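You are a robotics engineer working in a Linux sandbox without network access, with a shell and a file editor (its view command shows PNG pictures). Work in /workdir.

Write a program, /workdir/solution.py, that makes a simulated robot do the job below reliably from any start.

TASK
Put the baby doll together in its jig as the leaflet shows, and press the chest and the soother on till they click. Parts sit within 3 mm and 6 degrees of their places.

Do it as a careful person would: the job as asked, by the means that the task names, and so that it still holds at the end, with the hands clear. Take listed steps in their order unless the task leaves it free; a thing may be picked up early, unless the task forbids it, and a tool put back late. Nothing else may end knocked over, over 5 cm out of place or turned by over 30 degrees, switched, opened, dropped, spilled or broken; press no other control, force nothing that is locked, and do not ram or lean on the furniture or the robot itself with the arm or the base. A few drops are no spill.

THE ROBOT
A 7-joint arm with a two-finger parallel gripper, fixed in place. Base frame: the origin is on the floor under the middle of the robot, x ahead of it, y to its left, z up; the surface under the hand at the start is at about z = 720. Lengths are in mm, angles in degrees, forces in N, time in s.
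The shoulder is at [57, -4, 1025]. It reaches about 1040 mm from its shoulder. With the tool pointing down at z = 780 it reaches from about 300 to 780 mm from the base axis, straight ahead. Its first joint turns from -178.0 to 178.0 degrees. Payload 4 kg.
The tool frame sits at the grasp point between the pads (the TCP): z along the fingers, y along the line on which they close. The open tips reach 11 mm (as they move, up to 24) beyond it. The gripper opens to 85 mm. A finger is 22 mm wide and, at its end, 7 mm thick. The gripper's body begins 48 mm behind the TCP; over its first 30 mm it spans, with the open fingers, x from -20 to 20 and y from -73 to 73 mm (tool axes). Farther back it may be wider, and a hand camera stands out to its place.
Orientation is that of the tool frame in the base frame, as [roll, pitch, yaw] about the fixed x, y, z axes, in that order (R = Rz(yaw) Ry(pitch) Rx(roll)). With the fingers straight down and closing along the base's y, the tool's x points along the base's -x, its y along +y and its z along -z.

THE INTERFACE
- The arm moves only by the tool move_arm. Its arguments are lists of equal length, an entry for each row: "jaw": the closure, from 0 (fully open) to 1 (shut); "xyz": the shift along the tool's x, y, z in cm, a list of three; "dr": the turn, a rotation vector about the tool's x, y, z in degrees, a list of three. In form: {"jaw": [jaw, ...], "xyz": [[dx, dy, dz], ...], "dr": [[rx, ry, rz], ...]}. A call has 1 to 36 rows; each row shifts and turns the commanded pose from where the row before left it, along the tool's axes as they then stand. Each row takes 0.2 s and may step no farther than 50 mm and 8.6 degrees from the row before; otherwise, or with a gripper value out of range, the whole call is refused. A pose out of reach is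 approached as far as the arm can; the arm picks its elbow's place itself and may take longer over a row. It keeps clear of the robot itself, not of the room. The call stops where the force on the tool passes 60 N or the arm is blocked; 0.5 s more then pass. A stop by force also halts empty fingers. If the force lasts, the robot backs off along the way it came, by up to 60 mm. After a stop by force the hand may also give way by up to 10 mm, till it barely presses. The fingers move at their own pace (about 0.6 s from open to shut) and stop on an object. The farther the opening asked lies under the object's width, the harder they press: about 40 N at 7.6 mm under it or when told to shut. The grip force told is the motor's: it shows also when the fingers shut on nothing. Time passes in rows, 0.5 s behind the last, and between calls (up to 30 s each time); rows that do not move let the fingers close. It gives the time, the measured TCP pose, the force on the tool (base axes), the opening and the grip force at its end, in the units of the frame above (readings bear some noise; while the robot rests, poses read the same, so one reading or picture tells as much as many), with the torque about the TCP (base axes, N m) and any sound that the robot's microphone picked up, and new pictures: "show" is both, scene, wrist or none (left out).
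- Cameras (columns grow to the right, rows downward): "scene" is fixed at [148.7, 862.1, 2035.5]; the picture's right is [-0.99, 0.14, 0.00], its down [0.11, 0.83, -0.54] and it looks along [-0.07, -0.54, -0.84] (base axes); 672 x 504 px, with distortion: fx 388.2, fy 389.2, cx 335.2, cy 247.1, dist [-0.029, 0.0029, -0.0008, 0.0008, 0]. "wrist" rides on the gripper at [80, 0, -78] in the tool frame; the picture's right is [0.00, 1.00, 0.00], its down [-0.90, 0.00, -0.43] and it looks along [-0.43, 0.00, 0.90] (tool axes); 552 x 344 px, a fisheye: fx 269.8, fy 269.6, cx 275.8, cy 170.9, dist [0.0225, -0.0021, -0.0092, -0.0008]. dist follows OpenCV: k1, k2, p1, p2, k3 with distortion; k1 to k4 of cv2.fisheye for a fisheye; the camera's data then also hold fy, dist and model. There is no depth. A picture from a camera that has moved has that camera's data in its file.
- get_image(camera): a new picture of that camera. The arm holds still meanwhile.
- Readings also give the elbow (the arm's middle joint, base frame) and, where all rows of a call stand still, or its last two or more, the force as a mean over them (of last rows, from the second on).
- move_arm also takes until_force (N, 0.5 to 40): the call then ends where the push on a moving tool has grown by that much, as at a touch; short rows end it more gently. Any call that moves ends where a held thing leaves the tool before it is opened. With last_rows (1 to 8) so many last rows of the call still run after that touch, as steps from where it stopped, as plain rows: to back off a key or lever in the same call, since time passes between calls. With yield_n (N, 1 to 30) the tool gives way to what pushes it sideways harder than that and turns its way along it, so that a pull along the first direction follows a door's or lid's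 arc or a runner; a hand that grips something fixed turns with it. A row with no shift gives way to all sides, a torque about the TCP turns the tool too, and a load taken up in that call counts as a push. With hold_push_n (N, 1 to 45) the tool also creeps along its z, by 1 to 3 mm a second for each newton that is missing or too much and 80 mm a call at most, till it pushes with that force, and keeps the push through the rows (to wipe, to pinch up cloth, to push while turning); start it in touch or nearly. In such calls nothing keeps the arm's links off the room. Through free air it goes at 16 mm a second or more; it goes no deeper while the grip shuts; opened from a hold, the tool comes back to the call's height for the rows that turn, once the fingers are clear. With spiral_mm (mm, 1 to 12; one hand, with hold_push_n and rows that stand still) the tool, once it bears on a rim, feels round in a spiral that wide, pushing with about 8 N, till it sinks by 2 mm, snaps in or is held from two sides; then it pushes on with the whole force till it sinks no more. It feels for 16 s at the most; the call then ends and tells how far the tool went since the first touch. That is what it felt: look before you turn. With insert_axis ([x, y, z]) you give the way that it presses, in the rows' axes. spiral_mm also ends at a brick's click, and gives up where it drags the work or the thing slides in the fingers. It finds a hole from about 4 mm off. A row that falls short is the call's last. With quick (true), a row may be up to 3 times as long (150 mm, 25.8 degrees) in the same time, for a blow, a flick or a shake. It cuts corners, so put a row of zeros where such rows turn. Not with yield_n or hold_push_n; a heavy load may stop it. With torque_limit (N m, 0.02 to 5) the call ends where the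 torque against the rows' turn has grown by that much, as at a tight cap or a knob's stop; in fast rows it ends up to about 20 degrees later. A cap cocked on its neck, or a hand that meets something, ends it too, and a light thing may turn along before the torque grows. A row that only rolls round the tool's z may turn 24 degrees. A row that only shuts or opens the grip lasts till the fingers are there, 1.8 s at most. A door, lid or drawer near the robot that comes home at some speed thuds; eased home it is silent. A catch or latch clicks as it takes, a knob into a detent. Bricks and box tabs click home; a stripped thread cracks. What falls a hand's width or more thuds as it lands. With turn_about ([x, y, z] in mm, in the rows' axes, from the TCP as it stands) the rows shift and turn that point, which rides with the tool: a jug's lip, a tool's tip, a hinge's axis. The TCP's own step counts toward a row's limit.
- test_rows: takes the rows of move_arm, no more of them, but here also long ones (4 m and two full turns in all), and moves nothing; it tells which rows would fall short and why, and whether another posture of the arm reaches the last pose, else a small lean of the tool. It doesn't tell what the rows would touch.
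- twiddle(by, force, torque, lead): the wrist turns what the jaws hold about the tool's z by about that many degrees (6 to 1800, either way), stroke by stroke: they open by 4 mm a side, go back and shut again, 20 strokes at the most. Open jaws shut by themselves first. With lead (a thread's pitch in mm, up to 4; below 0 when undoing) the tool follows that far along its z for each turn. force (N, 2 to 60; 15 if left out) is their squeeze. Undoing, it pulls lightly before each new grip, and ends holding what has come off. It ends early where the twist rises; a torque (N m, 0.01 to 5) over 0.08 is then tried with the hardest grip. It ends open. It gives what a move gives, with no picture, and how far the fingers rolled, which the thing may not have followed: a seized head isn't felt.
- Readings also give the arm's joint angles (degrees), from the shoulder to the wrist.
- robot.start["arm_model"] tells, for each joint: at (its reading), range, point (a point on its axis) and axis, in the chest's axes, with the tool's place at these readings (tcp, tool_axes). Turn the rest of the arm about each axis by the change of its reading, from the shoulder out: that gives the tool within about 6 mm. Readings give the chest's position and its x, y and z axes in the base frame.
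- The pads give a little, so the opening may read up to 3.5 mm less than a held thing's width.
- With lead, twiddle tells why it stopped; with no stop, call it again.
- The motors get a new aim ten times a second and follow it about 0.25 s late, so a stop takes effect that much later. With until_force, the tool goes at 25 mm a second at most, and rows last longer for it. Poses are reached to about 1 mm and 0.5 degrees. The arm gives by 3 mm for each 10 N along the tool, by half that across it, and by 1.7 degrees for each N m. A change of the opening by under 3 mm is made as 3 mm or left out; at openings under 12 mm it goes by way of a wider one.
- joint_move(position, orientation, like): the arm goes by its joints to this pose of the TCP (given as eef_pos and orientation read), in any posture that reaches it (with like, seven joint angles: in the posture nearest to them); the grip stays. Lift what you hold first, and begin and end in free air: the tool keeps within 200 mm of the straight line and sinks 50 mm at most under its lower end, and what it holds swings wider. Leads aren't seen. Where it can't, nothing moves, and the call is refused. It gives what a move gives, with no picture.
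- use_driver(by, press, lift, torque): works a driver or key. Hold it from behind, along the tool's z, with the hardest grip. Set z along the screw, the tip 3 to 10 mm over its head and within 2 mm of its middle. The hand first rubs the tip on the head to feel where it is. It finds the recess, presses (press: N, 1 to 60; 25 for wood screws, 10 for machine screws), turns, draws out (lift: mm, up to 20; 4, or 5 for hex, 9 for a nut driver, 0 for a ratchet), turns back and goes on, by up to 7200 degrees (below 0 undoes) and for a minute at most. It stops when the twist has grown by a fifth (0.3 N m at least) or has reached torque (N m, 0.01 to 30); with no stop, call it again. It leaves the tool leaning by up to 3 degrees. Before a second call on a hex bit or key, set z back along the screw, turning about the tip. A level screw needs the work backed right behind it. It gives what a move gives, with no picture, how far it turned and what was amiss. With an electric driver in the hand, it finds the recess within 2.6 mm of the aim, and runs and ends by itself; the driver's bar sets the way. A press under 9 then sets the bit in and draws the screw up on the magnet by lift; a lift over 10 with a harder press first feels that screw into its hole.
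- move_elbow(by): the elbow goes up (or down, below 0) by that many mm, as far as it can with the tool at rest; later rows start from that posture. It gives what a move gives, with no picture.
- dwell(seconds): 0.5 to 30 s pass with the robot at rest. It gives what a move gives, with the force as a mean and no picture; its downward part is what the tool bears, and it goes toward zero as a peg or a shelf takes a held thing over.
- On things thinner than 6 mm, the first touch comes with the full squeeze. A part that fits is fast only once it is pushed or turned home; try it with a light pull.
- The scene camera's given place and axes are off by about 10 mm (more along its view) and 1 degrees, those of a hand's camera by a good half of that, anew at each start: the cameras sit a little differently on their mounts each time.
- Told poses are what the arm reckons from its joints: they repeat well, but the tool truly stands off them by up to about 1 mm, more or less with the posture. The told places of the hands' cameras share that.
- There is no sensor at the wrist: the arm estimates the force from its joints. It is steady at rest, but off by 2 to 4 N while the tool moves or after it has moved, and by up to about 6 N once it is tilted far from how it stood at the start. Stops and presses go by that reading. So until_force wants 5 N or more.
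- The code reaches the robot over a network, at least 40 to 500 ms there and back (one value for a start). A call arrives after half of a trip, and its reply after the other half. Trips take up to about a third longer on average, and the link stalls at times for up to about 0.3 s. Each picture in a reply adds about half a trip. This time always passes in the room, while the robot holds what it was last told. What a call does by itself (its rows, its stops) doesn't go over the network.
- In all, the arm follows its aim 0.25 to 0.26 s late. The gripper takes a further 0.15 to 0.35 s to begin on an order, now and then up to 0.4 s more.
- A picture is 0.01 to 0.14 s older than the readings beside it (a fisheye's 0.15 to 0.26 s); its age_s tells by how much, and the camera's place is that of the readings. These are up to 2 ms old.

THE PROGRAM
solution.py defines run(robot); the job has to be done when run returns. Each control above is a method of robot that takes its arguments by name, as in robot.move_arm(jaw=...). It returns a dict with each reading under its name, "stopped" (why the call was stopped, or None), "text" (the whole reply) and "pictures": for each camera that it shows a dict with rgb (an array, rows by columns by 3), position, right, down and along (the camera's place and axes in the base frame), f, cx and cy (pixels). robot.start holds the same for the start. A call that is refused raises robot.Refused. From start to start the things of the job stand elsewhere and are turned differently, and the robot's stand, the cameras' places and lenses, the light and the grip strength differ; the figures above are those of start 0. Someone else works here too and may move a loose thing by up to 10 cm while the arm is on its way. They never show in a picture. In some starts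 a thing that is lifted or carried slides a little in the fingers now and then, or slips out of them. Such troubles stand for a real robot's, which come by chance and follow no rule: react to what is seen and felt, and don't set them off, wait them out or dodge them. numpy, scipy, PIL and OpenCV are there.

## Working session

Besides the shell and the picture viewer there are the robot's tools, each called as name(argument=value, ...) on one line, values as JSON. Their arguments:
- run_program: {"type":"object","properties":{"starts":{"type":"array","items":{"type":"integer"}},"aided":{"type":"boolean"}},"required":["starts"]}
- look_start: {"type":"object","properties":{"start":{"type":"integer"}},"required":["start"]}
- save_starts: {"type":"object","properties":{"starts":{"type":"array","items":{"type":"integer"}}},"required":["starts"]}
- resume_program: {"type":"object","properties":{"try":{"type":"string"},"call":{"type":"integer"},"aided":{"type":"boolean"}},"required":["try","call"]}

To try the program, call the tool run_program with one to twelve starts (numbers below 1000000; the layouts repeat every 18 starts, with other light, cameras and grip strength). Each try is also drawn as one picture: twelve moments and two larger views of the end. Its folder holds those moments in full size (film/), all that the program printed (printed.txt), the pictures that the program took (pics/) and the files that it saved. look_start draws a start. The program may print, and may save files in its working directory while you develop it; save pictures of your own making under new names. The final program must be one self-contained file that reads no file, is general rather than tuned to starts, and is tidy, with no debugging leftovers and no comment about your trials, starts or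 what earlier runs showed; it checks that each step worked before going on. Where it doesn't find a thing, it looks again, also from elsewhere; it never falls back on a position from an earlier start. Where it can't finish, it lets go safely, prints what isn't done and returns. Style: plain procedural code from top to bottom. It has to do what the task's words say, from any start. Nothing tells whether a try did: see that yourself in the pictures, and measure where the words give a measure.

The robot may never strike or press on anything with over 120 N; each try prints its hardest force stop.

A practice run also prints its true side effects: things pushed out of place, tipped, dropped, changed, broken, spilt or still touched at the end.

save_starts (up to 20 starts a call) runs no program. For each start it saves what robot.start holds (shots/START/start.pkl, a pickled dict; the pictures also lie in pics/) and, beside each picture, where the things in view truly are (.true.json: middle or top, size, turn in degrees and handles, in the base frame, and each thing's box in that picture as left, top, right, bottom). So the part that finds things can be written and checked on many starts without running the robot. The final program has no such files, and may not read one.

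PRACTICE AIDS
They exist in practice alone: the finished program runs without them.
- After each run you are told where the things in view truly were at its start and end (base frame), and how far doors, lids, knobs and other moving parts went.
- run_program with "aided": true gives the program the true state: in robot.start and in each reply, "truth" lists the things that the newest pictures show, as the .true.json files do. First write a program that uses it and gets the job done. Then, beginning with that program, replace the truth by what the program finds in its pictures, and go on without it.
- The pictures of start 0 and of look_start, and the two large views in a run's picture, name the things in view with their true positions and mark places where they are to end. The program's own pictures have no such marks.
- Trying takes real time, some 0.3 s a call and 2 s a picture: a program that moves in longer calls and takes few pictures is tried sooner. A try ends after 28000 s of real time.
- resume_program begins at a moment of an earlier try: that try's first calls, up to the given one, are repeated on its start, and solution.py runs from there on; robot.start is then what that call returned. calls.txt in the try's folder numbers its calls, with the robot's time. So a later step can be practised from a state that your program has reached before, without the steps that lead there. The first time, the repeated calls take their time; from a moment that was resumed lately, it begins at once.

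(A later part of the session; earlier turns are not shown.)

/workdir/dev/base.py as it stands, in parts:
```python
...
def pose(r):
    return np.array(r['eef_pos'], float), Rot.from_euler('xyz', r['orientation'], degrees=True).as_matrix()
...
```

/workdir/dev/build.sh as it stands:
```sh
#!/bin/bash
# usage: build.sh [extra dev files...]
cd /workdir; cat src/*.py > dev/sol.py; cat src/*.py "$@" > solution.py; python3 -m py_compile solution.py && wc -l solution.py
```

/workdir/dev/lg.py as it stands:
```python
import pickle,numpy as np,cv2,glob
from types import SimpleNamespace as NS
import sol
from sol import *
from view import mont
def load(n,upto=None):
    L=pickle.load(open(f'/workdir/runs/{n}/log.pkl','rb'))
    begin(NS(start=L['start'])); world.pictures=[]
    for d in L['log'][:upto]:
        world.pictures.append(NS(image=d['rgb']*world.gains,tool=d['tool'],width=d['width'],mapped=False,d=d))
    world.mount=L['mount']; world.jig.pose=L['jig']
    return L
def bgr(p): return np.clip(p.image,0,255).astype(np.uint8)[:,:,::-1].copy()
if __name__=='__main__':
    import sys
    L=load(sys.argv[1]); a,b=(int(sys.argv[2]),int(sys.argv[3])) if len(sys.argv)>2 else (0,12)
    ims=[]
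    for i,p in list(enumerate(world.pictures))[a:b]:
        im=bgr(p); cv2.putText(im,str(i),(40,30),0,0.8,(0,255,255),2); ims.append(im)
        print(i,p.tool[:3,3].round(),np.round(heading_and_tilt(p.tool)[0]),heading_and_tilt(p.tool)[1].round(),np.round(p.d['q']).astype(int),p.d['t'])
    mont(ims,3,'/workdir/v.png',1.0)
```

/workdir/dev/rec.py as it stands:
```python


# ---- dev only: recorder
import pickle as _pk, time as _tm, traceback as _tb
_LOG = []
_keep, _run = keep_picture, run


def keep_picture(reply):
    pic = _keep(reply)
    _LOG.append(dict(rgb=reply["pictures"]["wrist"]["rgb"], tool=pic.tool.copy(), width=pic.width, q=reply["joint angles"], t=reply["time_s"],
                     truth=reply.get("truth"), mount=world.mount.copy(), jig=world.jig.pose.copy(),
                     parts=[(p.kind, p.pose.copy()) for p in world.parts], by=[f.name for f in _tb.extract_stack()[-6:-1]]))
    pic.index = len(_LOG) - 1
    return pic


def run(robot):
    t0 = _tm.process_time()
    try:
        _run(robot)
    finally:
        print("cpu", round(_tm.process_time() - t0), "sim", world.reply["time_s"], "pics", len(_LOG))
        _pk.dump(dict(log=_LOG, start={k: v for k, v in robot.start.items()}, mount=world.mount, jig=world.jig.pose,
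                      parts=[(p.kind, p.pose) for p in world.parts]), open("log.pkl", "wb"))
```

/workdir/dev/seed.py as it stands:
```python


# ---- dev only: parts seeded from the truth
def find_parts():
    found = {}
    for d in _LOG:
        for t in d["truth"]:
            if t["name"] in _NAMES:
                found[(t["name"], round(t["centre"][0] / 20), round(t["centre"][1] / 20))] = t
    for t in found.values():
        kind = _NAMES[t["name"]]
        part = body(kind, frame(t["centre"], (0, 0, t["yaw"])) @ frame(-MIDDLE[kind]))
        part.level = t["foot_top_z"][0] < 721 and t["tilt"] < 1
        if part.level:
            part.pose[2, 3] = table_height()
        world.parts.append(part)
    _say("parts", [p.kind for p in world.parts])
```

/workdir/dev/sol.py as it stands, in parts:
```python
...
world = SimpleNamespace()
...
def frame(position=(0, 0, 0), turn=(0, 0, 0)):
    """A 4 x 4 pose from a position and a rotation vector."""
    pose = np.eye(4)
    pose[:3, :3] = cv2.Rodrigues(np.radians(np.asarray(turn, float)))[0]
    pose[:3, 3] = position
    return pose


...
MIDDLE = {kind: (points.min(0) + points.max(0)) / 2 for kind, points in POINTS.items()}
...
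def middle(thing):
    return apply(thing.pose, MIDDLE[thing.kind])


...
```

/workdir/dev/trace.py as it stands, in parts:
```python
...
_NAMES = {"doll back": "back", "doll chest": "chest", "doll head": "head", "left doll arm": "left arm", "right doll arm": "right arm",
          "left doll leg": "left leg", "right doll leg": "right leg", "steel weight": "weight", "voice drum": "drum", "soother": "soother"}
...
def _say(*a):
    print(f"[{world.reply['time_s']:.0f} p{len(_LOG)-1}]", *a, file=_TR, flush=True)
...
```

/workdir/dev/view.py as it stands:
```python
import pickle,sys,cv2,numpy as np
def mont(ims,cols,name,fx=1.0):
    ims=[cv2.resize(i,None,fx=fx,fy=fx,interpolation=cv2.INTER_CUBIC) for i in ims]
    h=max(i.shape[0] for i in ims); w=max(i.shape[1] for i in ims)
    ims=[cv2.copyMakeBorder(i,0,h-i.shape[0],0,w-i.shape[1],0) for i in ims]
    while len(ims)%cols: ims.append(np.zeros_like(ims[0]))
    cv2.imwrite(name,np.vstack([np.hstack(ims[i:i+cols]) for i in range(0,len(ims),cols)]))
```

```bash
cd /workdir && cat >> dev/seed.py <<'EOF'


_ex = examine
def examine(part):
    if _ex(part) or part.placed:
        return True
    c = [t for d in _LOG[-2:] for t in d["truth"] if _NAMES.get(t["name"]) == part.kind]
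    if c:
        t = min(c, key=lambda t: np.linalg.norm(middle(part) - t["centre"]))
        part.pose = frame(t["centre"], (0, 0, t["yaw"])) @ frame(-MIDDLE[part.kind])
        part.level = t["foot_top_z"][0] < 721 and t["tilt"] < 1
        _say("reseed", part.kind)
    return _ex(part)
EOF
dev/build.sh dev/rec.py dev/trace.py dev/seed.py
```

```text
1421 solution.py
```

run_program(starts=[0,3], aided=true)

```text
start 0: the program ran to its end; ended at 980 s after 455 calls; force stops 0; side effects: none; picture: runs/010_start0/film.png
truly, at the start (base frame, mm): doll back middle [642.0, 245.0, 732.0], turned -168.0 degrees; right doll leg middle [518.0, -218.0, 736.0], turned -106.0 degrees; right doll arm middle [487.0, 140.0, 729.0], turned 92.0 degrees; left doll leg middle [620.0, -237.0, 736.0], turned -77.0 degrees; left doll arm middle [752.0, 213.0, 729.0], turned 17.0 degrees; doll head middle [510.0, 47.0, 750.0], turned -9.0 degrees; steel weight middle [702.0, -102.0, 733.0], turned -128.0 degrees; steel weight middle [548.0, -29.0, 733.0], turned 104.0 degrees; voice drum middle [629.0, -115.0, 733.0], turned -13.0 degrees; doll chest middle [749.0, 323.0, 728.0], turned 7.0 degrees; soother middle [764.0, 47.0, 728.0], turned -167.0 degrees
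truly, at the end (base frame, mm): doll back middle [659.0, 43.0, 745.0], turned -91.0 degrees; right doll leg middle [639.0, -32.0, 752.0], turned -89.0 degrees; right doll arm middle [611.0, 79.0, 748.0], turned -90.0 degrees; left doll leg middle [679.0, -32.0, 752.0], turned -89.0 degrees; left doll arm middle [705.0, 81.0, 748.0], turned -88.0 degrees; doll head middle [661.0, 110.0, 756.0], turned -92.0 degrees; doll chest middle [659.0, 43.0, 760.0], turned -92.0 degrees; soother middle [756.0, 23.0, 727.0], turned 138.0 degrees; leaflet middle [919.0, 68.0, 853.0], turned -91.0 degrees; parts holder middle [738.0, -195.0, 726.0], turned -90.0 degrees; headboard middle [648.0, -346.0, 773.0], turned -90.0 degrees
not seen soother
cpu 34 sim 979.7 pics 100

start 3: the program ran to its end; ended at 799 s after 392 calls; force stops 0; side effects: none; picture: runs/010_start3/film.png
truly, at the start (base frame, mm): doll back middle [599.0, 335.0, 732.0], turned 69.0 degrees; right doll leg middle [498.0, -146.0, 736.0], turned -70.0 degrees; right doll arm middle [636.0, 234.0, 729.0], turned 100.0 degrees; left doll leg middle [638.0, -220.0, 736.0], turned -86.0 degrees; left doll arm middle [731.0, 285.0, 729.0], turned 106.0 degrees; doll head middle [465.0, 146.0, 750.0], turned -159.0 degrees; steel weight middle [823.0, -225.0, 733.0], turned -76.0 degrees; steel weight middle [692.0, -111.0, 733.0], turned 174.0 degrees; voice drum middle [765.0, -37.0, 733.0], turned 78.0 degrees; doll chest middle [523.0, 20.0, 728.0], turned 1.0 degrees; soother middle [731.0, -88.0, 728.0], turned -172.0 degrees
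truly, at the end (base frame, mm): doll back middle [658.0, 43.0, 745.0], turned -91.0 degrees; right doll leg middle [639.0, -31.0, 752.0], turned -89.0 degrees; right doll arm middle [578.0, 157.0, 728.0], turned 52.0 degrees; left doll leg middle [676.0, -31.0, 752.0], turned -91.0 degrees; left doll arm middle [705.0, 80.0, 748.0], turned -91.0 degrees; doll head middle [665.0, 110.0, 757.0], turned -95.0 degrees; doll chest middle [658.0, 43.0, 760.0], turned -91.0 degrees; soother middle [673.0, 97.0, 784.0], turned 105.0 degrees; leaflet middle [910.0, 67.0, 853.0], turned -90.0 degrees; parts holder middle [738.0, -195.0, 726.0], turned -90.0 degrees; headboard middle [648.0, -345.0, 773.0], turned -90.0 degrees; footboard middle [648.0, -395.0, 773.0], turned -90.0 degrees
not seen right arm
not seen right arm
cpu 30 sim 798.9 pics 99
```

```bash
cd /workdir; cat > dev/tr.sh <<'EOF'
#!/bin/bash
# compact trace
sed -E 's/ \| wrist_force.*position: \[[^]]*\] \| chest axes: \[\[.*\]\]//; s/; the commanded pose.*one//' /workdir/runs/$1/trace.txt | grep -E "${2:-.}" | cut -c1-${3:-200}
EOF
chmod +x dev/tr.sh; dev/tr.sh 010_start0 "lower|INSERT|EXAM.* in jig \[-?[0-9]{1,2}\.|send|PICK.*False|reseed|posture" 170 | sed 's/ F \[.*//' ; dev/tr.sh 010_start0 "soother|chest" 190 | tail -22
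```

```text
[89 p15]   send {} STOP stopped in row 7: the held thing left the tool [] at [645.1, 190.5, 790.1]
[100 p17] reseed back
[136 p21]   lower [0.07, 0.5, 2.11]
[136 p21] INSERT back True [-0.44, 0.01, 2.1]
[148 p23] EXAM back True in jig [-0.1, 0.2, 11.4] r[-0.0, -0.4, -0.1] 0.5s
[187 p27]   lower [0.05, -0.26, 1.25]
[187 p27] INSERT weight True [0.23, 0.21, 1.25]
[202 p29] EXAM weight True in jig [15.2, 8.7, 15.8] r[-6.8, -1.9, -29.6] 0.4s
[211 p31] EXAM weight True in jig [72.9, -109.4, 0.0] r[-0.0, -0.0, -165.8] 0.4s
[243 p33]   lower [-0.03, -0.27, 8.35]
[249 p33]   lower [-0.18, 0.12, 8.26]
[255 p33]   lower [-0.37, 0.03, 8.35]
[260 p33]   lower [-0.59, -0.5, 8.25]
[266 p33]   lower [-0.27, -0.35, 8.45]
[272 p33]   lower [-0.18, -0.56, 8.25]
[277 p33]   lower [-0.28, -0.4, 8.56]
[283 p33]   lower [-0.25, -0.12, 8.25]
[289 p33]   lower [-0.29, -0.43, 8.36]
[295 p33]   lower [-0.42, -0.33, 8.26]
[301 p33]   lower [-0.19, -0.91, 8.26]
[307 p33]   lower [-0.49, -0.33, 8.35]
[312 p33]   lower [-0.15, -0.82, 8.26]
[318 p33]   lower [-0.6, -0.58, 8.45]
[320 p33] INSERT weight False [0.16, -1.09, 10.95]
[334 p35] EXAM weight True in jig [15.3, -11.6, 15.3] r[0.0, -0.5, 60.2] 0.4s
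[378 p39]   lower [0.03, 0.46, 1.22]
[378 p39] INSERT drum True [0.46, -0.06, 1.22]
[393 p41] EXAM drum True in jig [-12.3, 0.6, 15.4] r[0.1, -0.7, 179.9] 0.4s
[428 p45]   lower [0.63, -0.43, 1.14]
[428 p45] INSERT right leg True [0.48, 0.82, 1.14]
[440 p47] EXAM right leg True in jig [32.0, -12.6, 15.4] r[-0.2, 0.0, -0.4] 0.5s
[476 p51]   lower [0.43, -0.03, 1.64]
[476 p51] INSERT left leg True [-0.03, 0.62, 1.68]
[488 p53] EXAM left leg True in jig [31.4, 15.6, 16.1] r[1.5, 0.8, 1.3] 0.4s
[528 p57]   lower [0.91, 0.23, 2.05]
[528 p57] INSERT right arm True [-0.18, 0.91, 2.05]
[542 p59] EXAM right arm True in jig [-21.4, -21.4, 18.3] r[0.1, 0.3, -0.3] 0.5s
[580 p63]   lower [0.23, -0.29, -0.29]
[621 p67]   lower [1.05, 0.97, 7.3]
[627 p67]   lower [-0.34, 0.24, 7.3]
[633 p67]   lower [-0.64, 0.17, 7.0]
[639 p67]   lower [-0.95, -0.2, 7.0]
[646 p67]   lower [0.45, 0.41, 7.2]
[651 p67]   lower [-0.07, 1.13, 7.5]
[657 p67]   lower [0.04, -0.6, 8.29]
[663 p67]   lower [-0.9, 0.13, 7.49]
[669 p67]   lower [-0.94, -0.26, 6.71]
[675 p67]   lower [-0.27, -0.12, 8.5]
[681 p67]   lower [-0.43, -0.45, 7.41]
[687 p67]   lower [-0.82, -0.0, 8.4]
[693 p67]   lower [-1.46, -0.52, 6.21]
[699 p67]   lower [-1.8, -0.07, 6.11]
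[700 p67] INSERT left arm False [-0.45, 0.04, 9.51]
[715 p69] EXAM left arm True in jig [-22.6, 21.7, 18.4] r[-0.1, 0.3, 1.7] 0.4s
[724 p71] EXAM head True in jig [2.4, -111.1, 0.0] r[0.0, 0.0, 81.1] 0.4s
[752 p73]   lower [-0.31, 0.21, 1.28]
[752 p73] INSERT head True [-0.07, -0.09, 1.42]
[767 p75] EXAM head True in jig [-30.4, 1.0, 6.0] r[0.2, 0.1, -2.1] 0.4s
[805 p79]   lower [-0.26, -0.42, 2.48]
[805 p79] INSERT chest True [0.27, -0.21, 2.48]
[818 p81] EXAM chest True in jig [-0.1, 0.2, 34.0] r[0.0, -1.7, -1.7] 0.4s
[828 p81]   lower [0.59, -0.31, -1.79]
[832 p81]   send {'rest': 12, 'hold_push_n': 45} STOP None [] at [659.2, 43.3, 791.2]
[842 p83] EXAM chest True in jig [0.2, 0.2, 32.6] r[0.5, -1.1, -1.6] 0.4s
[852 p85] EXAM soother True in jig [-4.9, 105.0, 0.0] r[-0.0, 0.0, -76.8] 0.3s
[873 p86]   send {} STOP stopped in row 8: the held thing left the tool ['heard: thud'] at [751.1, 54.1, 839.7]
[885 p88] EXAM soother False in jig [-4.2, 104.1, 0.0] r[-0.0, 0.0, -76.8] 0.3s
[885 p88] reseed soother
[894 p90] EXAM soother False in jig [-8.2, 108.7, -2.2] r[-0.0, 0.0, -86.8] 0.3s
[906 p91] PICK soother False w 22.6 f 0.0 off [0.4, -0.4, -60.0]
[920 p93] EXAM soother False in jig [-8.2, 108.7, -2.2] r[-0.0, 0.0, -86.8] 0.3s
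[920 p93] reseed soother
[929 p95] EXAM soother True in jig [16.6, 93.2, -1.1] r[2.4, -1.9, -86.7] 0.3s
[950 p96] PICK soother False w 23.8 f 0.1 off [-0.4, 0.5, -60.6]
[959 p98] EXAM soother True in jig [22.6, 93.6, -0.5] r[5.5, -6.5, -86.6] 0.3s
[976 p99]   send {'rest': 4} STOP stopped in row 2: the held thing left the tool [] at [755.2, 27.6, 758.9]
[980 p99] PICK soother False w 22.6 f 0.0 off [-0.3, 0.7, -65.4]
[871 p86] PICK soother True w 12.1 f 30.9 off [0.2, 0.0, -0.5]
[885 p88]  fit refit soother 2 sc 0.16 mv [-1.1, -0.7, -0.0] [-0.0, -0.0, 0.0] ERR [4.4, 9.0, 2.2] yaw  truetilt 44
[885 p88] EXAM soother False in jig [-4.2, 104.1, 0.0] r[-0.0, 0.0, -76.8] 0.3s
[885 p88] reseed soother
[894 p90]  fit refit soother 2 sc 0.00 mv [0.0, 0.0, 0.0] [0.0, 0.0, 0.0] ERR [16.0, 25.0, 0.0] yaw  truetilt 44
[894 p90] EXAM soother False in jig [-8.2, 108.7, -2.2] r[-0.0, 0.0, -86.8] 0.3s
[894 p90] PLAN soother 1 1.0s cost 7.3 pick [763.0, 48.0, 753.0] h-147 lean 15 grip [4.5, 2.6, 34.2] goal [660.0, 99.0, 779.0] j [15.0, 59.0, 36.0, 64.0, -48.0, 58.0, -120.0]
[906 p91]  fit refit soother 3 sc 0.00 mv [0.0, 0.0, 0.0] [0.0, 0.0, 0.0] ERR [16.0, 25.0, 0.0] yaw  truetilt 44
[906 p91] PICK soother False w 22.6 f 0.0 off [0.4, -0.4, -60.0]
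[920 p93]  fit refit soother 2 sc 0.00 mv [0.0, 0.0, 0.0] [0.0, 0.0, 0.0] ERR [16.0, 25.0, 0.0] yaw  truetilt 44
[920 p93] EXAM soother False in jig [-8.2, 108.7, -2.2] r[-0.0, 0.0, -86.8] 0.3s
[920 p93] reseed soother
[929 p95]  fit refit soother 2 sc 0.60 mv [0.4, 0.7, 1.1] [-2.7, -0.4, 0.0] ERR [0.4, 0.7, 1.1] yaw  truetilt 44
[929 p95] EXAM soother True in jig [16.6, 93.2, -1.1] r[2.4, -1.9, -86.7] 0.3s
[929 p95] PLAN soother 1 0.9s cost 7.4 pick [751.0, 28.0, 752.0] h153 lean 3 grip [-0.0, 0.0, 32.2] goal [660.0, 99.0, 779.0] j [1.0, 67.0, -11.0, 37.0, 13.0, 77.0, 145.0]
[938 p96]  fit refit soother 3 sc 0.62 mv [-0.2, -0.3, 0.7] [-4.7, 0.8, 0.0] ERR [0.2, 0.4, 1.8] yaw  truetilt 44
[950 p96] PICK soother False w 23.8 f 0.1 off [-0.4, 0.5, -60.6]
[959 p98]  fit refit soother 2 sc 0.59 mv [0.7, -5.0, -0.1] [-0.3, 0.1, -0.0] ERR [0.8, 1.4, 1.6] yaw  truetilt 44
[959 p98] EXAM soother True in jig [22.6, 93.6, -0.5] r[5.5, -6.5, -86.6] 0.3s
[959 p98] PLAN soother 1 0.9s cost 7.1 pick [752.0, 25.0, 753.0] h153 lean 8 grip [0.0, 0.0, 32.2] goal [660.0, 99.0, 779.0] j [3.0, 69.0, -12.0, 33.0, 19.0, 81.0, 142.0]
[968 p99]  fit refit soother 3 sc 0.66 mv [-0.3, -0.5, 0.4] [-6.1, 3.5, 0.1] ERR [0.6, 0.9, 2.0] yaw  truetilt 44
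[980 p99] PICK soother False w 22.6 f 0.0 off [-0.3, 0.7, -65.4]
```

```bash
cd /workdir && dev/tr.sh 010_start3 "lower|INSERT|EXAM.* in jig \[-?[0-9]{1,2}\.|send|PICK.*False|reseed|posture" 170 | sed 's/ F \[.*//' ; dev/tr.sh 010_start3 "right arm" 190 | head -14
```

```text
[101 p16]   lower [0.36, 0.09, -0.31]
[101 p16] INSERT back True [-0.1, 0.4, -0.31]
[112 p18] EXAM back True in jig [-0.3, 0.4, 12.5] r[0.3, -0.3, 0.0] 0.5s
[150 p22]   lower [0.24, -0.19, 2.91]
[150 p22] INSERT weight True [0.12, -0.24, 2.91]
[161 p24] EXAM weight True in jig [15.8, 11.4, 17.1] r[-0.7, -1.0, 120.2] 0.4s
[198 p28]   lower [0.15, 0.06, 8.37]
[203 p28]   lower [0.1, 0.44, 8.47]
[208 p28]   lower [-0.34, 0.24, 8.36]
[213 p28]   lower [-0.04, 0.19, 8.46]
[218 p28]   lower [0.47, -0.38, 8.46]
[223 p28]   lower [-0.04, 0.48, 8.37]
[228 p28]   lower [0.31, -0.12, 8.26]
[233 p28]   lower [0.04, 0.3, 8.47]
[238 p28]   lower [0.06, -0.59, 8.57]
[243 p28]   lower [-0.17, 0.35, 8.37]
[248 p28]   lower [-0.3, 0.1, 8.26]
[253 p28]   lower [0.04, 0.09, 8.57]
[258 p28]   lower [0.68, 0.01, 8.26]
[263 p28]   lower [-0.08, -0.22, 8.57]
[264 p28] INSERT weight False [-1.22, -1.13, 11.56]
[276 p30] EXAM weight True in jig [15.5, -11.9, 17.3] r[-1.1, -1.1, 59.2] 0.4s
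[284 p32] EXAM drum True in jig [80.8, 106.9, 0.0] r[0.0, 0.0, 167.7] 0.3s
[316 p34]   lower [-0.61, -1.14, 0.4]
[316 p34] INSERT drum True [-1.0, 0.72, 0.4]
[330 p36] EXAM drum True in jig [-11.1, 0.7, 16.5] r[-0.1, -0.8, 179.5] 0.4s
[364 p40]   lower [0.05, 0.04, 0.08]
[364 p40] INSERT right leg True [0.06, -0.1, -0.09]
[374 p42] EXAM right leg True in jig [31.8, -14.1, 16.5] r[0.8, 0.2, -0.1] 0.4s
[413 p46]   lower [0.21, 0.22, 0.36]
[413 p46] INSERT left leg True [-0.16, 0.04, 0.35]
[425 p48] EXAM left leg True in jig [31.6, 14.1, 17.7] r[0.8, 1.4, 0.1] 0.4s
[442 p51] PICK right arm False w 29.6 f 0.0 off [-0.1, 0.3, -59.2]
[451 p53] reseed right arm
[477 p56]   send {} STOP stopped in row 18: the held thing left the tool [] at [576.4, 160.1, 794.4]
[486 p58] reseed right arm
[501 p61] PICK right arm False w 29.9 f 0.1 off [-3.6, -12.5, -59.5]
[509 p63] reseed right arm
[524 p66] PICK right arm False w 29.9 f 0.1 off [2.2, 4.3, -60.0]
[558 p70]   lower [0.21, 0.68, 0.13]
[600 p74]   lower [0.58, 0.55, 0.73]
[600 p74] INSERT left arm True [-0.61, 0.5, 0.8]
[612 p76] EXAM left arm True in jig [-22.2, 23.1, 19.7] r[-0.2, 0.1, -0.5] 0.4s
[620 p78] EXAM head True in jig [-90.5, -226.8, 0.0] r[-0.0, 0.0, -68.8] 0.4s
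[646 p80]   lower [0.71, -0.82, 0.91]
[646 p80] INSERT head True [0.85, 0.59, 0.93]
[657 p82] EXAM head True in jig [-30.1, -0.6, 7.6] r[0.5, -0.5, -0.6] 0.5s
[664 p84] EXAM chest True in jig [22.0, -134.7, 0.0] r[0.0, 0.0, 90.7] 0.4s
[692 p86]   lower [0.41, 0.03, 1.22]
[692 p86] INSERT chest True [-0.01, 0.38, 1.22]
[704 p88] EXAM chest True in jig [0.6, -0.2, 34.1] r[1.0, -1.0, -0.1] 0.4s
[713 p88]   lower [-0.05, 0.08, -0.68]
[716 p88]   send {'rest': 12, 'hold_push_n': 45} STOP None [] at [658.2, 43.4, 791.2]
[726 p90] EXAM chest True in jig [0.0, 1.1, 33.2] r[0.4, -1.0, -0.3] 0.4s
[763 p94]   lower [0.94, -0.04, -1.16]
[763 p94] INSERT soother True [-0.29, -0.75, -1.17]
[776 p96] EXAM soother True in jig [-55.6, 0.5, 58.1] r[-0.2, 1.6, -164.1] 0.4s
[786 p96]   lower [0.74, -0.2, -0.49]
[790 p96]   send {'rest': 12, 'hold_push_n': 45} STOP stopped in row 12: the arm was blocked (hand on something outside)
[799 p98] EXAM soother False in jig [-56.0, 3.6, 58.2] r[-0.1, 2.6, -164.1] 0.4s
[57 p12] parts ['back', 'right leg', 'right arm', 'left leg', 'left arm', 'head', 'weight', 'weight', 'drum', 'chest', 'soother']
[434 p50]  fit refit right arm 2 sc 0.49 mv [-0.9, 0.2, -0.0] [0.0, 0.0, -0.0] ERR [96.1, -24.8, -0.5] yaw 4.0 truetilt 0
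[434 p50] EXAM right arm True in jig [-200.2, -49.1, 0.0] r[-0.0, -0.0, -170.3] 0.3s
[434 p50] PLAN right arm 1 0.3s cost 17.1 pick [629.0, 248.0, 747.0] h-166 lean 0 grip [0.3, -21.5, 27.6] goal [635.0, 65.0, 738.0] j [5.0, 63.0, -45.0, 63.0, 42.0, 70.0, 147.0]
[442 p51]  fit refit right arm 3 sc 0.35 mv [0.0, -0.0, -0.0] [0.0, 0.0, -0.0] ERR [96.1, -24.8, -0.5] yaw 4.0 truetilt 0
[442 p51] PICK right arm False w 29.6 f 0.0 off [-0.1, 0.3, -59.2]
[451 p53]  fit refit right arm 2 sc 0.00 mv [0.0, 0.0, 0.0] [0.0, 0.0, 0.0] ERR [96.1, -24.8, -0.5] yaw 4.0 truetilt 0
[451 p53] EXAM right arm False in jig [-200.2, -49.1, 0.0] r[-0.0, -0.0, -170.3] 0.3s
[451 p53] reseed right arm
[459 p55]  fit refit right arm 2 sc 0.95 mv [-1.3, 0.1, -0.0] [-0.0, 0.0, 0.7] ERR [-1.3, 0.1, -0.0] yaw 0.7 truetilt 0
[459 p55] EXAM right arm True in jig [-227.3, -145.7, 0.6] r[-0.0, -0.0, -173.6] 0.3s
[459 p55] PLAN right arm 1 0.3s cost 15.1 pick [532.0, 273.0, 748.0] h-169 lean 0 grip [0.3, -21.5, 27.6] goal [635.0, 65.0, 738.0] j [6.0, 56.0, -47.0, 82.0, 44.0, 61.0, 129.0]
[466 p56]  fit refit right arm 3 sc 0.94 mv [-0.0, -0.0, -0.0] [-0.0, 0.0, 0.1] ERR [-1.3, 0.1, -0.0] yaw 0.8 truetilt 0
[473 p56] PICK right arm True w 18.5 f 14.1 off [0.1, -0.7, 0.1]
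```

```bash
cd /workdir && dev/tr.sh 010_start0 "p3[1-3]\].*(fit|PLAN|PICK)|p6[4-7]\].*(fit|PLAN|PICK)|p1[4-5]\]" 200;  dev/tr.sh 010_start3 "p2[6-8]\].*(fit|PLAN|PICK)|PICK.*True|p9[3-8]\].*fit" 200; grep -h hold_push runs/010_start3/trace.txt | cut -c1-330; cat runs/010_start3/calls.txt | tail -22 | cut -c1-200
```

```text
[73 p14]  fit refit back 2 sc 0.84 mv [0.1, 0.2, -0.0] [0.0, -0.0, 0.2] ERR [0.1, 0.2, 1.3] yaw 0.2 truetilt 0
[73 p14] EXAM back True in jig [-202.1, -16.6, -0.0] r[-0.0, 0.0, -77.6] 0.4s
[73 p14] PLAN back 1 0.2s cost 5.9 pick [640.0, 245.0, 748.0] h12 lean 0 grip [2.0, 0.0, 27.3] goal [658.0, 43.0, 734.0] j [18.0, 57.0, -10.0, 60.0, 10.0, 64.0, -16.0]
[80 p15]  fit refit back 3 sc 0.86 mv [0.2, 0.0, -0.0] [0.0, -0.0, -0.1] ERR [0.3, 0.2, 1.3] yaw 0.1 truetilt 0
[87 p15] PICK back True w 58.1 f 39.5 off [0.6, -0.3, -0.4]
[89 p15]   send {} STOP stopped in row 7: the held thing left the tool [] at [645.1, 190.5, 790.1] F [-1.0, -1.4, -1.3] w 47.2 
[211 p31]  fit refit weight 2 sc 0.79 mv [0.6, -0.3, -0.0] [0.0, 0.0, 0.0] ERR [0.6, -0.3, 1.1] yaw  truetilt 0
[211 p31] PLAN weight 1 3.3s cost 9.8 pick [544.0, -28.0, 763.0] h-16 lean 0 grip [2.2, 3.9, 42.1] goal [647.0, 28.0, 736.0] j [-7.0, 39.0, -5.0, 96.0, 5.0, 45.0, -16.0]
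[223 p32]  fit refit weight 3 sc 0.75 mv [0.0, 0.0, -0.0] [0.0, 0.0, 0.0] ERR [0.6, -0.3, 1.1] yaw  truetilt 0
[230 p32] PICK weight True w 16.0 f 28.9 off [-0.1, 0.1, 0.1]
[238 p33]  fit see_in_hand weight 1 sc 0.90 mv [0.2, 0.1, -0.0] [-0.0, 0.0, 0.0] ERR [-0.0, 0.1, 1.3] yaw  truetilt 1
[238 p33]  fit transfer back 1 sc 0.97 mv [-0.2, -0.0, 0.0] [-0.0, 0.0, -0.3] ERR [0.3, 0.5, -0.2] yaw -0.4 truetilt 0
[595 p65]  fit refit left arm 2 sc 0.93 mv [0.0, -0.6, -0.0] [-0.0, -0.0, 0.8] ERR [0.0, 0.4, 1.0] yaw 0.2 truetilt 0
[595 p65] PLAN left arm 1 0.2s cost 18.0 pick [628.0, 276.0, 751.0] h113 lean 28 grip [-0.2, 14.5, 29.9] goal [681.0, 64.0, 738.0] j [-7.0, 70.0, -49.0, 56.0, 18.0, 69.0, 90.0]
[600 p66]  fit refit left arm 3 sc 0.95 mv [0.1, 0.0, -0.0] [-0.0, -0.0, -0.1] ERR [0.1, 0.4, 1.0] yaw 0.1 truetilt 0
[608 p66] PICK left arm True w 17.9 f 29.8 off [-0.6, 0.2, -0.1]
[616 p67]  fit see_in_hand left arm 1 sc 0.86 mv [-0.2, 0.1, -0.1] [0.1, -0.0, -0.1] ERR [0.2, 0.1, 0.2] yaw -1.0 truetilt 1
[616 p67]  fit transfer back 1 sc 0.69 mv [0.7, -0.0, -0.0] [0.0, -0.0, 0.2] ERR [0.6, 0.7, -0.2] yaw 0.1 truetilt 0
[86 p15] PICK back True w 58.0 f 15.9 off [-0.2, -0.1, -0.4]
[134 p21] PICK weight True w 16.1 f 15.2 off [-0.0, -0.2, 0.2]
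[169 p26]  fit refit weight 2 sc 0.85 mv [0.1, 0.7, 0.0] [0.0, -0.0, 0.0] ERR [0.1, 0.7, -0.4] yaw  truetilt 0
[169 p26] PLAN weight 1 2.8s cost 9.7 pick [688.0, -109.0, 762.0] h-21 lean 0 grip [4.3, -1.2, 42.1] goal [646.0, 29.0, 736.0] j [-3.0, 57.0, 16.0, 58.0, -15.0, 67.0, -3.0]
[180 p27]  fit refit weight 3 sc 0.77 mv [0.0, 0.0, 0.0] [0.0, -0.0, -0.0] ERR [0.1, 0.7, -0.4] yaw  truetilt 0
[186 p27] PICK weight True w 15.6 f 15.6 off [0.0, 0.1, -0.2]
[194 p28]  fit see_in_hand weight 1 sc 0.92 mv [-0.6, 0.1, -0.0] [0.0, -0.0, 0.0] ERR [-1.1, 0.4, -0.4] yaw  truetilt 0
[194 p28]  fit transfer back 1 sc 0.92 mv [-0.3, -0.5, -0.0] [0.0, 0.0, -1.0] ERR [-1.0, 0.5, -0.7] yaw 0.4 truetilt 0
[305 p33] PICK drum True w 26.0 f 16.3 off [-0.1, 0.1, -0.0]
[353 p39] PICK right leg True w 23.1 f 16.9 off [-0.3, 0.1, -0.6]
[402 p45] PICK left leg True w 23.1 f 18.4 off [-0.4, 0.3, -0.4]
[473 p56] PICK right arm True w 18.5 f 14.1 off [0.1, -0.7, 0.1]
[548 p69] PICK left arm True w 17.9 f 15.0 off [0.4, -0.3, 0.4]
[586 p73] PICK left arm True w 18.5 f 15.9 off [-0.1, 0.1, -0.2]
[634 p79] PICK head True w 58.5 f 19.6 off [0.1, -0.2, -1.0]
[679 p85] PICK chest True w 58.0 f 17.5 off [-0.3, -0.2, -0.2]
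[744 p93]  fit refit soother 3 sc 0.95 mv [-0.1, -0.2, 0.0] [-0.0, -0.0, -0.0] ERR [-0.4, 0.7, -0.3] yaw  truetilt 0
[751 p93] PICK soother True w 12.7 f 16.7 off [-0.4, -0.3, -0.2]
[757 p94]  fit see_in_hand soother 1 sc 1.00 mv [-0.1, 0.3, -0.0] [-0.0, 0.0, -0.0] ERR [-0.3, 0.7, -0.2] yaw  truetilt 1
[757 p94]  fit transfer head 1 sc 0.56 mv [0.8, -0.0, -0.0] [0.0, 0.0, 1.9] ERR [-0.4, 0.1, 0.0] yaw 0.6 truetilt 0
[776 p96]  fit refit soother 2 sc 0.81 mv [-0.9, -0.6, 0.4] [0.9, -0.9, 0.0] ERR [-0.4, 0.3, -0.2] yaw  truetilt 0
[799 p98]  fit refit soother 2 sc 0.09 mv [2.9, 0.4, 0.0] [-0.0, -0.7, 0.0] ERR [-12.4, 2.7, 1.8] yaw  truetilt 19
[716 p88]   send {'rest': 12, 'hold_push_n': 45} STOP None [] at [658.2, 43.4, 791.2] F [-16.3, -0.4, 45.2] w 0.0 _force: [-16.3, -0.4, 45.2] | mean force: [-12.92, -0.36, 35.88] | wrist_torque: [-0.09, 0.38, -0.07] | width: 0.0 | grasp_force: 10.3 | joint angles: [12.4, 53.8, 16.9, 71.2, -16.3, 56.7, -83.6] | elbow: [394.0, 67.
[790 p96]   send {'rest': 12, 'hold_push_n': 45} STOP stopped in row 12: the arm was blocked (hand on something outside); the commanded pose is now the measured one [] at [674.9, 97.0, 816.2] F [0.0, -1.5, 2.8] w 0.0 .0 | grasp_force: 16.2 | joint angles: [0.6, 54.1, -18.2, 66.8, 17.8, 58.7, 69.2] | elbow: [400.1, -2.0, 1272.9] 
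371 755.8 s move_arm
372 756.6 s move_arm
373 757.9 s move_arm
374 758.9 s move_arm
375 762.8 s move_arm
376 764.7 s move_arm
377 766.3 s move_arm
378 767.6 s move_arm
379 771.5 s move_arm
380 772.3 s move_arm
381 774.9 s move_arm
382 775.7 s move_arm
383 778.4 s move_arm
384 780.7 s move_arm
385 782.5 s move_arm
386 786.4 s move_arm
387 789.9 s move_arm
388 792.4 s move_arm
389 794.6 s move_arm
390 795.5 s move_arm
391 798.0 s move_arm
392 798.9 s move_arm
```

```bash
cd /workdir/dev && cat > t8.py <<'EOF'
from ov import *
ims=[]
for n,idx in (('010_start0',(33,67,81,83)),('010_start3',(28,94,96,98,97))):
    L=load(n)
    for i in idx:
        p=world.pictures[i]; im=bgr(p)[60:330,130:420]; ims.append(im)
mont(ims,3,'/workdir/v.png',1.85)
EOF
python3 t8.py
```

```text
(no output)
```

View /workdir/v.png

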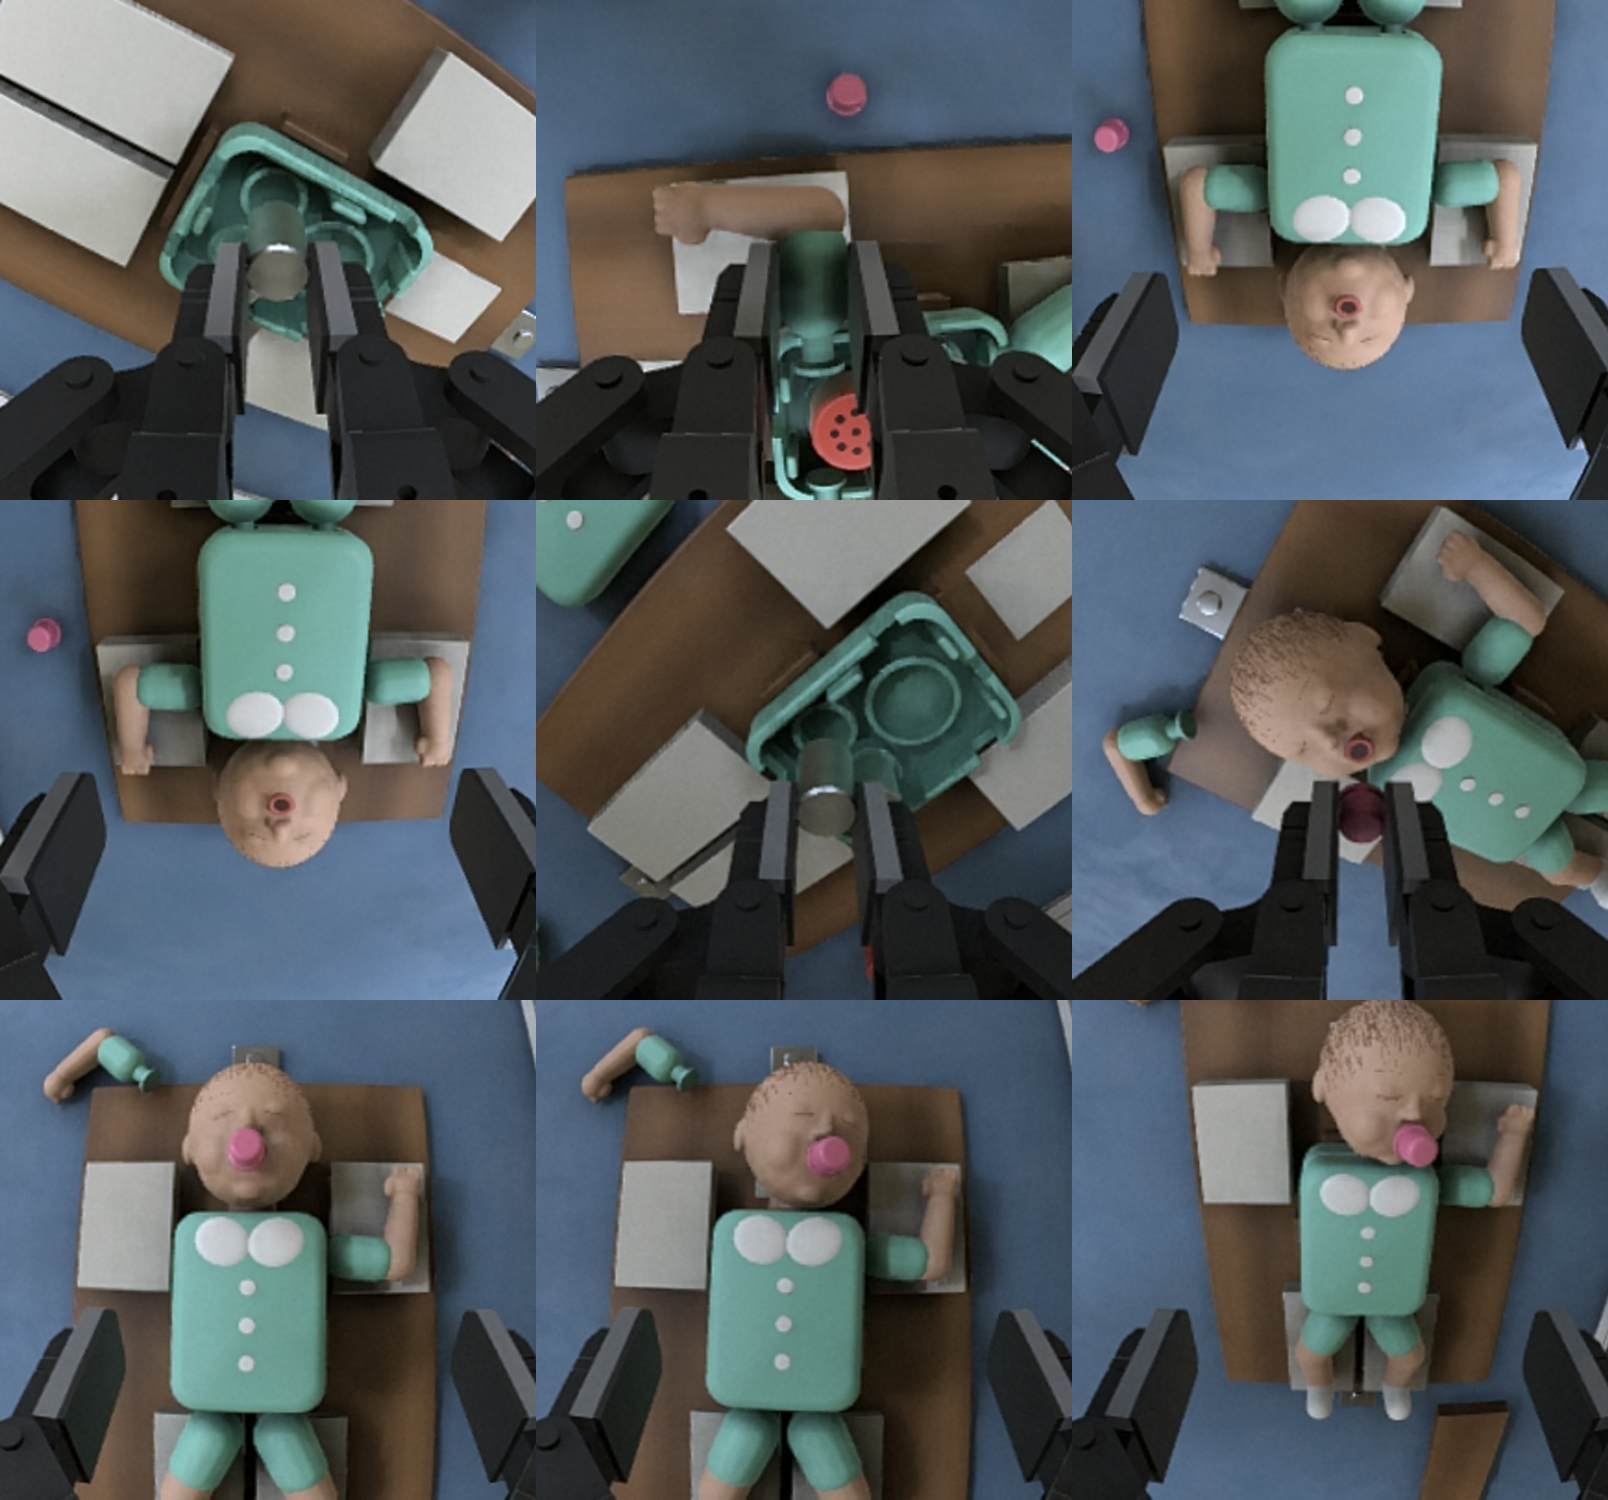

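```bash
cd /workdir/dev && grep -v "^go" ../runs/006_start0/printed.txt | grep -E "^step" | tail -13 | cut -c1-170; cat > t9.py <<'EOF'
from lg import *
for n,idx in (('010_start0',(79,80,81,82,83)),('010_start3',(86,87,88,89,90,95,96,97,98))):
    L=load(n)
    for i in idx:
        print(n,i,[(t['name'][5:9],t['centre'],t['foot_top_z'],t['yaw'],t['tilt']) for t in L['log'][i]['truth'] if t['name'] in ('doll chest','soother','doll back','doll head') and abs(t['centre'][0]-660)<30 and t['centre'][2]>740])
print([t for t in L['log'][90]['truth'] if t['name']=='doll chest'])
print([(t['name'],t['centre'],t['foot_top_z']) for t in L['log'][82]['truth']])
EOF
python3 t9.py; cat ../runs/010_start3/printed.txt | tail -5; ls ../runs/010_start3 ../runs/010_start3/film | head -40
```

```text
step [0, 0, -25] {'until_force': 5} moved [ -0.6  -0.6 -17.2] at [557.8, -128.9, 743.8] [180.0, 0.0, 90.0] F [0.2, 0.3, 1.4] stopped in row 9: the force on the tool chang
step [0, 0, 0] {} moved [ 0.1 -0.1  0. ] at [557.9, -129.0, 743.8] [180.0, 0.0, 90.0] F [0.3, 0.0, 0.9] None w 0.0 28.8
step [0, 0, 0] {} moved [0. 0. 0.] at [557.9, -129.0, 743.8] [180.0, 0.0, 90.0] F [0.4, 0.0, 1.0] None w 0.0 30.3
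step [0, 0, -1] {} moved [0. 0. 0.] at [557.9, -129.0, 743.8] [180.0, 0.0, 90.0] F [-0.3, 0.2, 3.3] None w 0.0 31.6
step [0, 0, -1] {} moved [0. 0. 0.] at [557.9, -129.0, 743.8] [179.9, 0.0, 90.0] F [-0.8, 0.3, 5.2] None w 0.0 32.9
step [0, 0, -3] {} moved [0. 0. 0.] at [557.9, -129.0, 743.8] [179.9, 0.0, 89.9] F [-2.8, -0.6, 10.8] None w 0.0 34.1
step [0, 0, 0] {} moved [0. 0. 0.] at [557.9, -129.0, 743.8] [179.9, 0.0, 89.9] F [-2.8, -0.5, 10.9] None w 0.0 35.6
step [0, 0, 10] {} moved [0.3 1.  5. ] at [558.2, -128.0, 748.8] [180.0, 0.0, 90.0] F [-1.9, -0.4, -1.6] None w 0.0 36.8
step [0, 0, -12] {'until_force': 5} moved [-0.1 -0.6 -5. ] at [558.1, -128.6, 743.8] [180.0, 0.0, 90.0] F [0.8, -1.1, 0.9] stopped in row 7: the force on the tool changed
step [0, 0, 0] {'hold_push_n': 40} moved [ 0.   0.  -0.1] at [558.1, -128.6, 743.7] [179.9, 0.0, 90.0] F [-12.1, 1.4, 40.3] None w 0.0 41.5
step [0, 0, 0] {} moved [0. 0. 0.] at [558.1, -128.6, 743.7] [179.9, 0.0, 90.0] F [-12.1, 1.4, 40.3] None w 0.0 42.9
step [0, 0, 10] {} moved [0.3 0.  0. ] at [558.4, -128.6, 743.7] [179.8, 0.0, 89.9] F [-6.0, 1.3, 22.5] None w 0.0 44.2
step [0, 0, 0] {} moved [0. 0. 0.] at [558.4, -128.6, 743.7] [179.8, 0.0, 89.9] F [-6.0, 1.2, 22.6] None w 0.0 45.6
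010_start0 79 [('back', [659.0, 43.0, 745.0], [732.0, 757.0], -91.0, 0), ('head', [661.0, 110.0, 756.0], [727.0, 786.0], -92.0, 0), ('ches', [658.0, 43.0, 783.0], [775.0, 792.0], -91.0, 1)]
010_start0 80 [('back', [659.0, 43.0, 745.0], [732.0, 757.0], -91.0, 0), ('head', [661.0, 110.0, 756.0], [727.0, 786.0], -92.0, 0), ('ches', [659.0, 43.0, 762.0], [754.0, 770.0], -92.0, 0)]
010_start0 81 [('back', [659.0, 43.0, 745.0], [732.0, 757.0], -91.0, 0), ('head', [661.0, 110.0, 756.0], [727.0, 786.0], -92.0, 0), ('ches', [659.0, 43.0, 762.0], [754.0, 770.0], -92.0, 0)]
010_start0 82 [('back', [659.0, 43.0, 745.0], [732.0, 757.0], -91.0, 0), ('head', [661.0, 110.0, 756.0], [727.0, 786.0], -92.0, 0), ('ches', [659.0, 43.0, 760.0], [752.0, 768.0], -92.0, 0)]
010_start0 83 [('back', [659.0, 43.0, 745.0], [732.0, 757.0], -91.0, 0), ('head', [661.0, 110.0, 756.0], [727.0, 786.0], -92.0, 0), ('ches', [659.0, 43.0, 760.0], [752.0, 768.0], -92.0, 0)]
010_start3 86 [('back', [658.0, 43.0, 745.0], [732.0, 757.0], -89.0, 0), ('head', [657.0, 111.0, 756.0], [727.0, 786.0], -91.0, 0), ('ches', [658.0, 44.0, 785.0], [776.0, 793.0], -90.0, 0)]
010_start3 87 [('back', [657.0, 43.0, 745.0], [732.0, 757.0], -90.0, 0), ('head', [657.0, 111.0, 756.0], [727.0, 786.0], -91.0, 0), ('ches', [657.0, 43.0, 762.0], [754.0, 770.0], -90.0, 0)]
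010_start3 88 [('back', [657.0, 43.0, 745.0], [732.0, 757.0], -90.0, 0), ('head', [657.0, 111.0, 756.0], [727.0, 786.0], -91.0, 0), ('ches', [657.0, 43.0, 762.0], [754.0, 770.0], -90.0, 0)]
010_start3 89 [('back', [658.0, 43.0, 745.0], [732.0, 757.0], -90.0, 0), ('head', [658.0, 111.0, 756.0], [727.0, 786.0], -89.0, 0), ('ches', [658.0, 43.0, 760.0], [752.0, 768.0], -90.0, 0)]
010_start3 90 [('back', [658.0, 43.0, 745.0], [732.0, 757.0], -90.0, 0), ('head', [658.0, 111.0, 756.0], [727.0, 786.0], -89.0, 0), ('ches', [658.0, 43.0, 760.0], [752.0, 768.0], -90.0, 0)]
010_start3 95 [('back', [658.0, 43.0, 745.0], [732.0, 757.0], -90.0, 0), ('head', [658.0, 110.0, 756.0], [727.0, 786.0], -89.0, 0), ('ches', [658.0, 43.0, 760.0], [752.0, 768.0], -90.0, 0), ('er', [658.0, 99.0, 786.0], [777.0, 794.0], 107.0, 0)]
010_start3 96 [('back', [658.0, 43.0, 745.0], [732.0, 757.0], -90.0, 0), ('head', [658.0, 110.0, 756.0], [727.0, 786.0], -89.0, 0), ('ches', [658.0, 43.0, 760.0], [752.0, 768.0], -90.0, 0), ('er', [658.0, 99.0, 786.0], [777.0, 794.0], 107.0, 0)]
010_start3 97 [('back', [658.0, 43.0, 745.0], [732.0, 757.0], -91.0, 0), ('head', [665.0, 110.0, 757.0], [718.0, 795.0], -95.0, 19), ('ches', [658.0, 43.0, 760.0], [752.0, 768.0], -91.0, 0), ('er', [673.0, 97.0, 784.0], [773.0, 795.0], 105.0, 19)]
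010_start3 98 [('back', [658.0, 43.0, 745.0], [732.0, 757.0], -91.0, 0), ('head', [665.0, 110.0, 757.0], [718.0, 795.0], -95.0, 19), ('ches', [658.0, 43.0, 760.0], [752.0, 768.0], -91.0, 0), ('er', [673.0, 97.0, 784.0], [773.0, 795.0], 105.0, 19)]
[{'name': 'doll chest', 'centre': [658.0, 43.0, 760.0], 'size': [76.0, 58.0, 16.0], 'yaw': -90.0, 'tilt': 0, 'foot_top_z': [752.0, 768.0]}]
[('doll back', [658.0, 43.0, 745.0], [732.0, 757.0]), ('right doll leg', [638.0, -32.0, 752.0], [736.0, 767.0]), ('right doll arm', [578.0, 157.0, 728.0], [714.0, 741.0]), ('left doll leg', [677.0, -32.0, 752.0], [736.0, 767.0]), ('left doll arm', [705.0, 80.0, 748.0], [739.0, 757.0]), ('doll head', [657.0, 111.0, 756.0], [727.0, 786.0]), ('steel weight', [669.0, 28.0, 749.0], [736.0, 762.0]), ('steel weight', [646.0, 28.0, 749.0], [736.0, 762.0]), ('voice drum', [657.0, 55.0, 749.0], [736.0, 762.0]), ('doll chest', [523.0, 20.0, 728.0], [720.0, 736.0]), ('leaflet', [910.0, 67.0, 853.0], [720.0, 985.0]), ('parts holder', [738.0, -195.0, 726.0], [720.0, 732.0]), ('headboard', [648.0, -345.0, 773.0], [725.0, 822.0]), ('footboard', [648.0, -395.0, 773.0], [725.0, 821.0])]
not seen right arm
not seen right arm
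cpu 30 sim 798.9 pics 99
../runs/010_start3:
calls.txt
film
film.png
log.pkl
pics
printed.txt
solution.py
trace.txt

../runs/010_start3/film:
00_0s.png
01_35s.png
02_81s.png
03_108s.png
04_141s.png
05_203s.png
06_251s.png
07_347s.png
08_429s.png
09_534s.png
10_732s.png
11_799s.png
```

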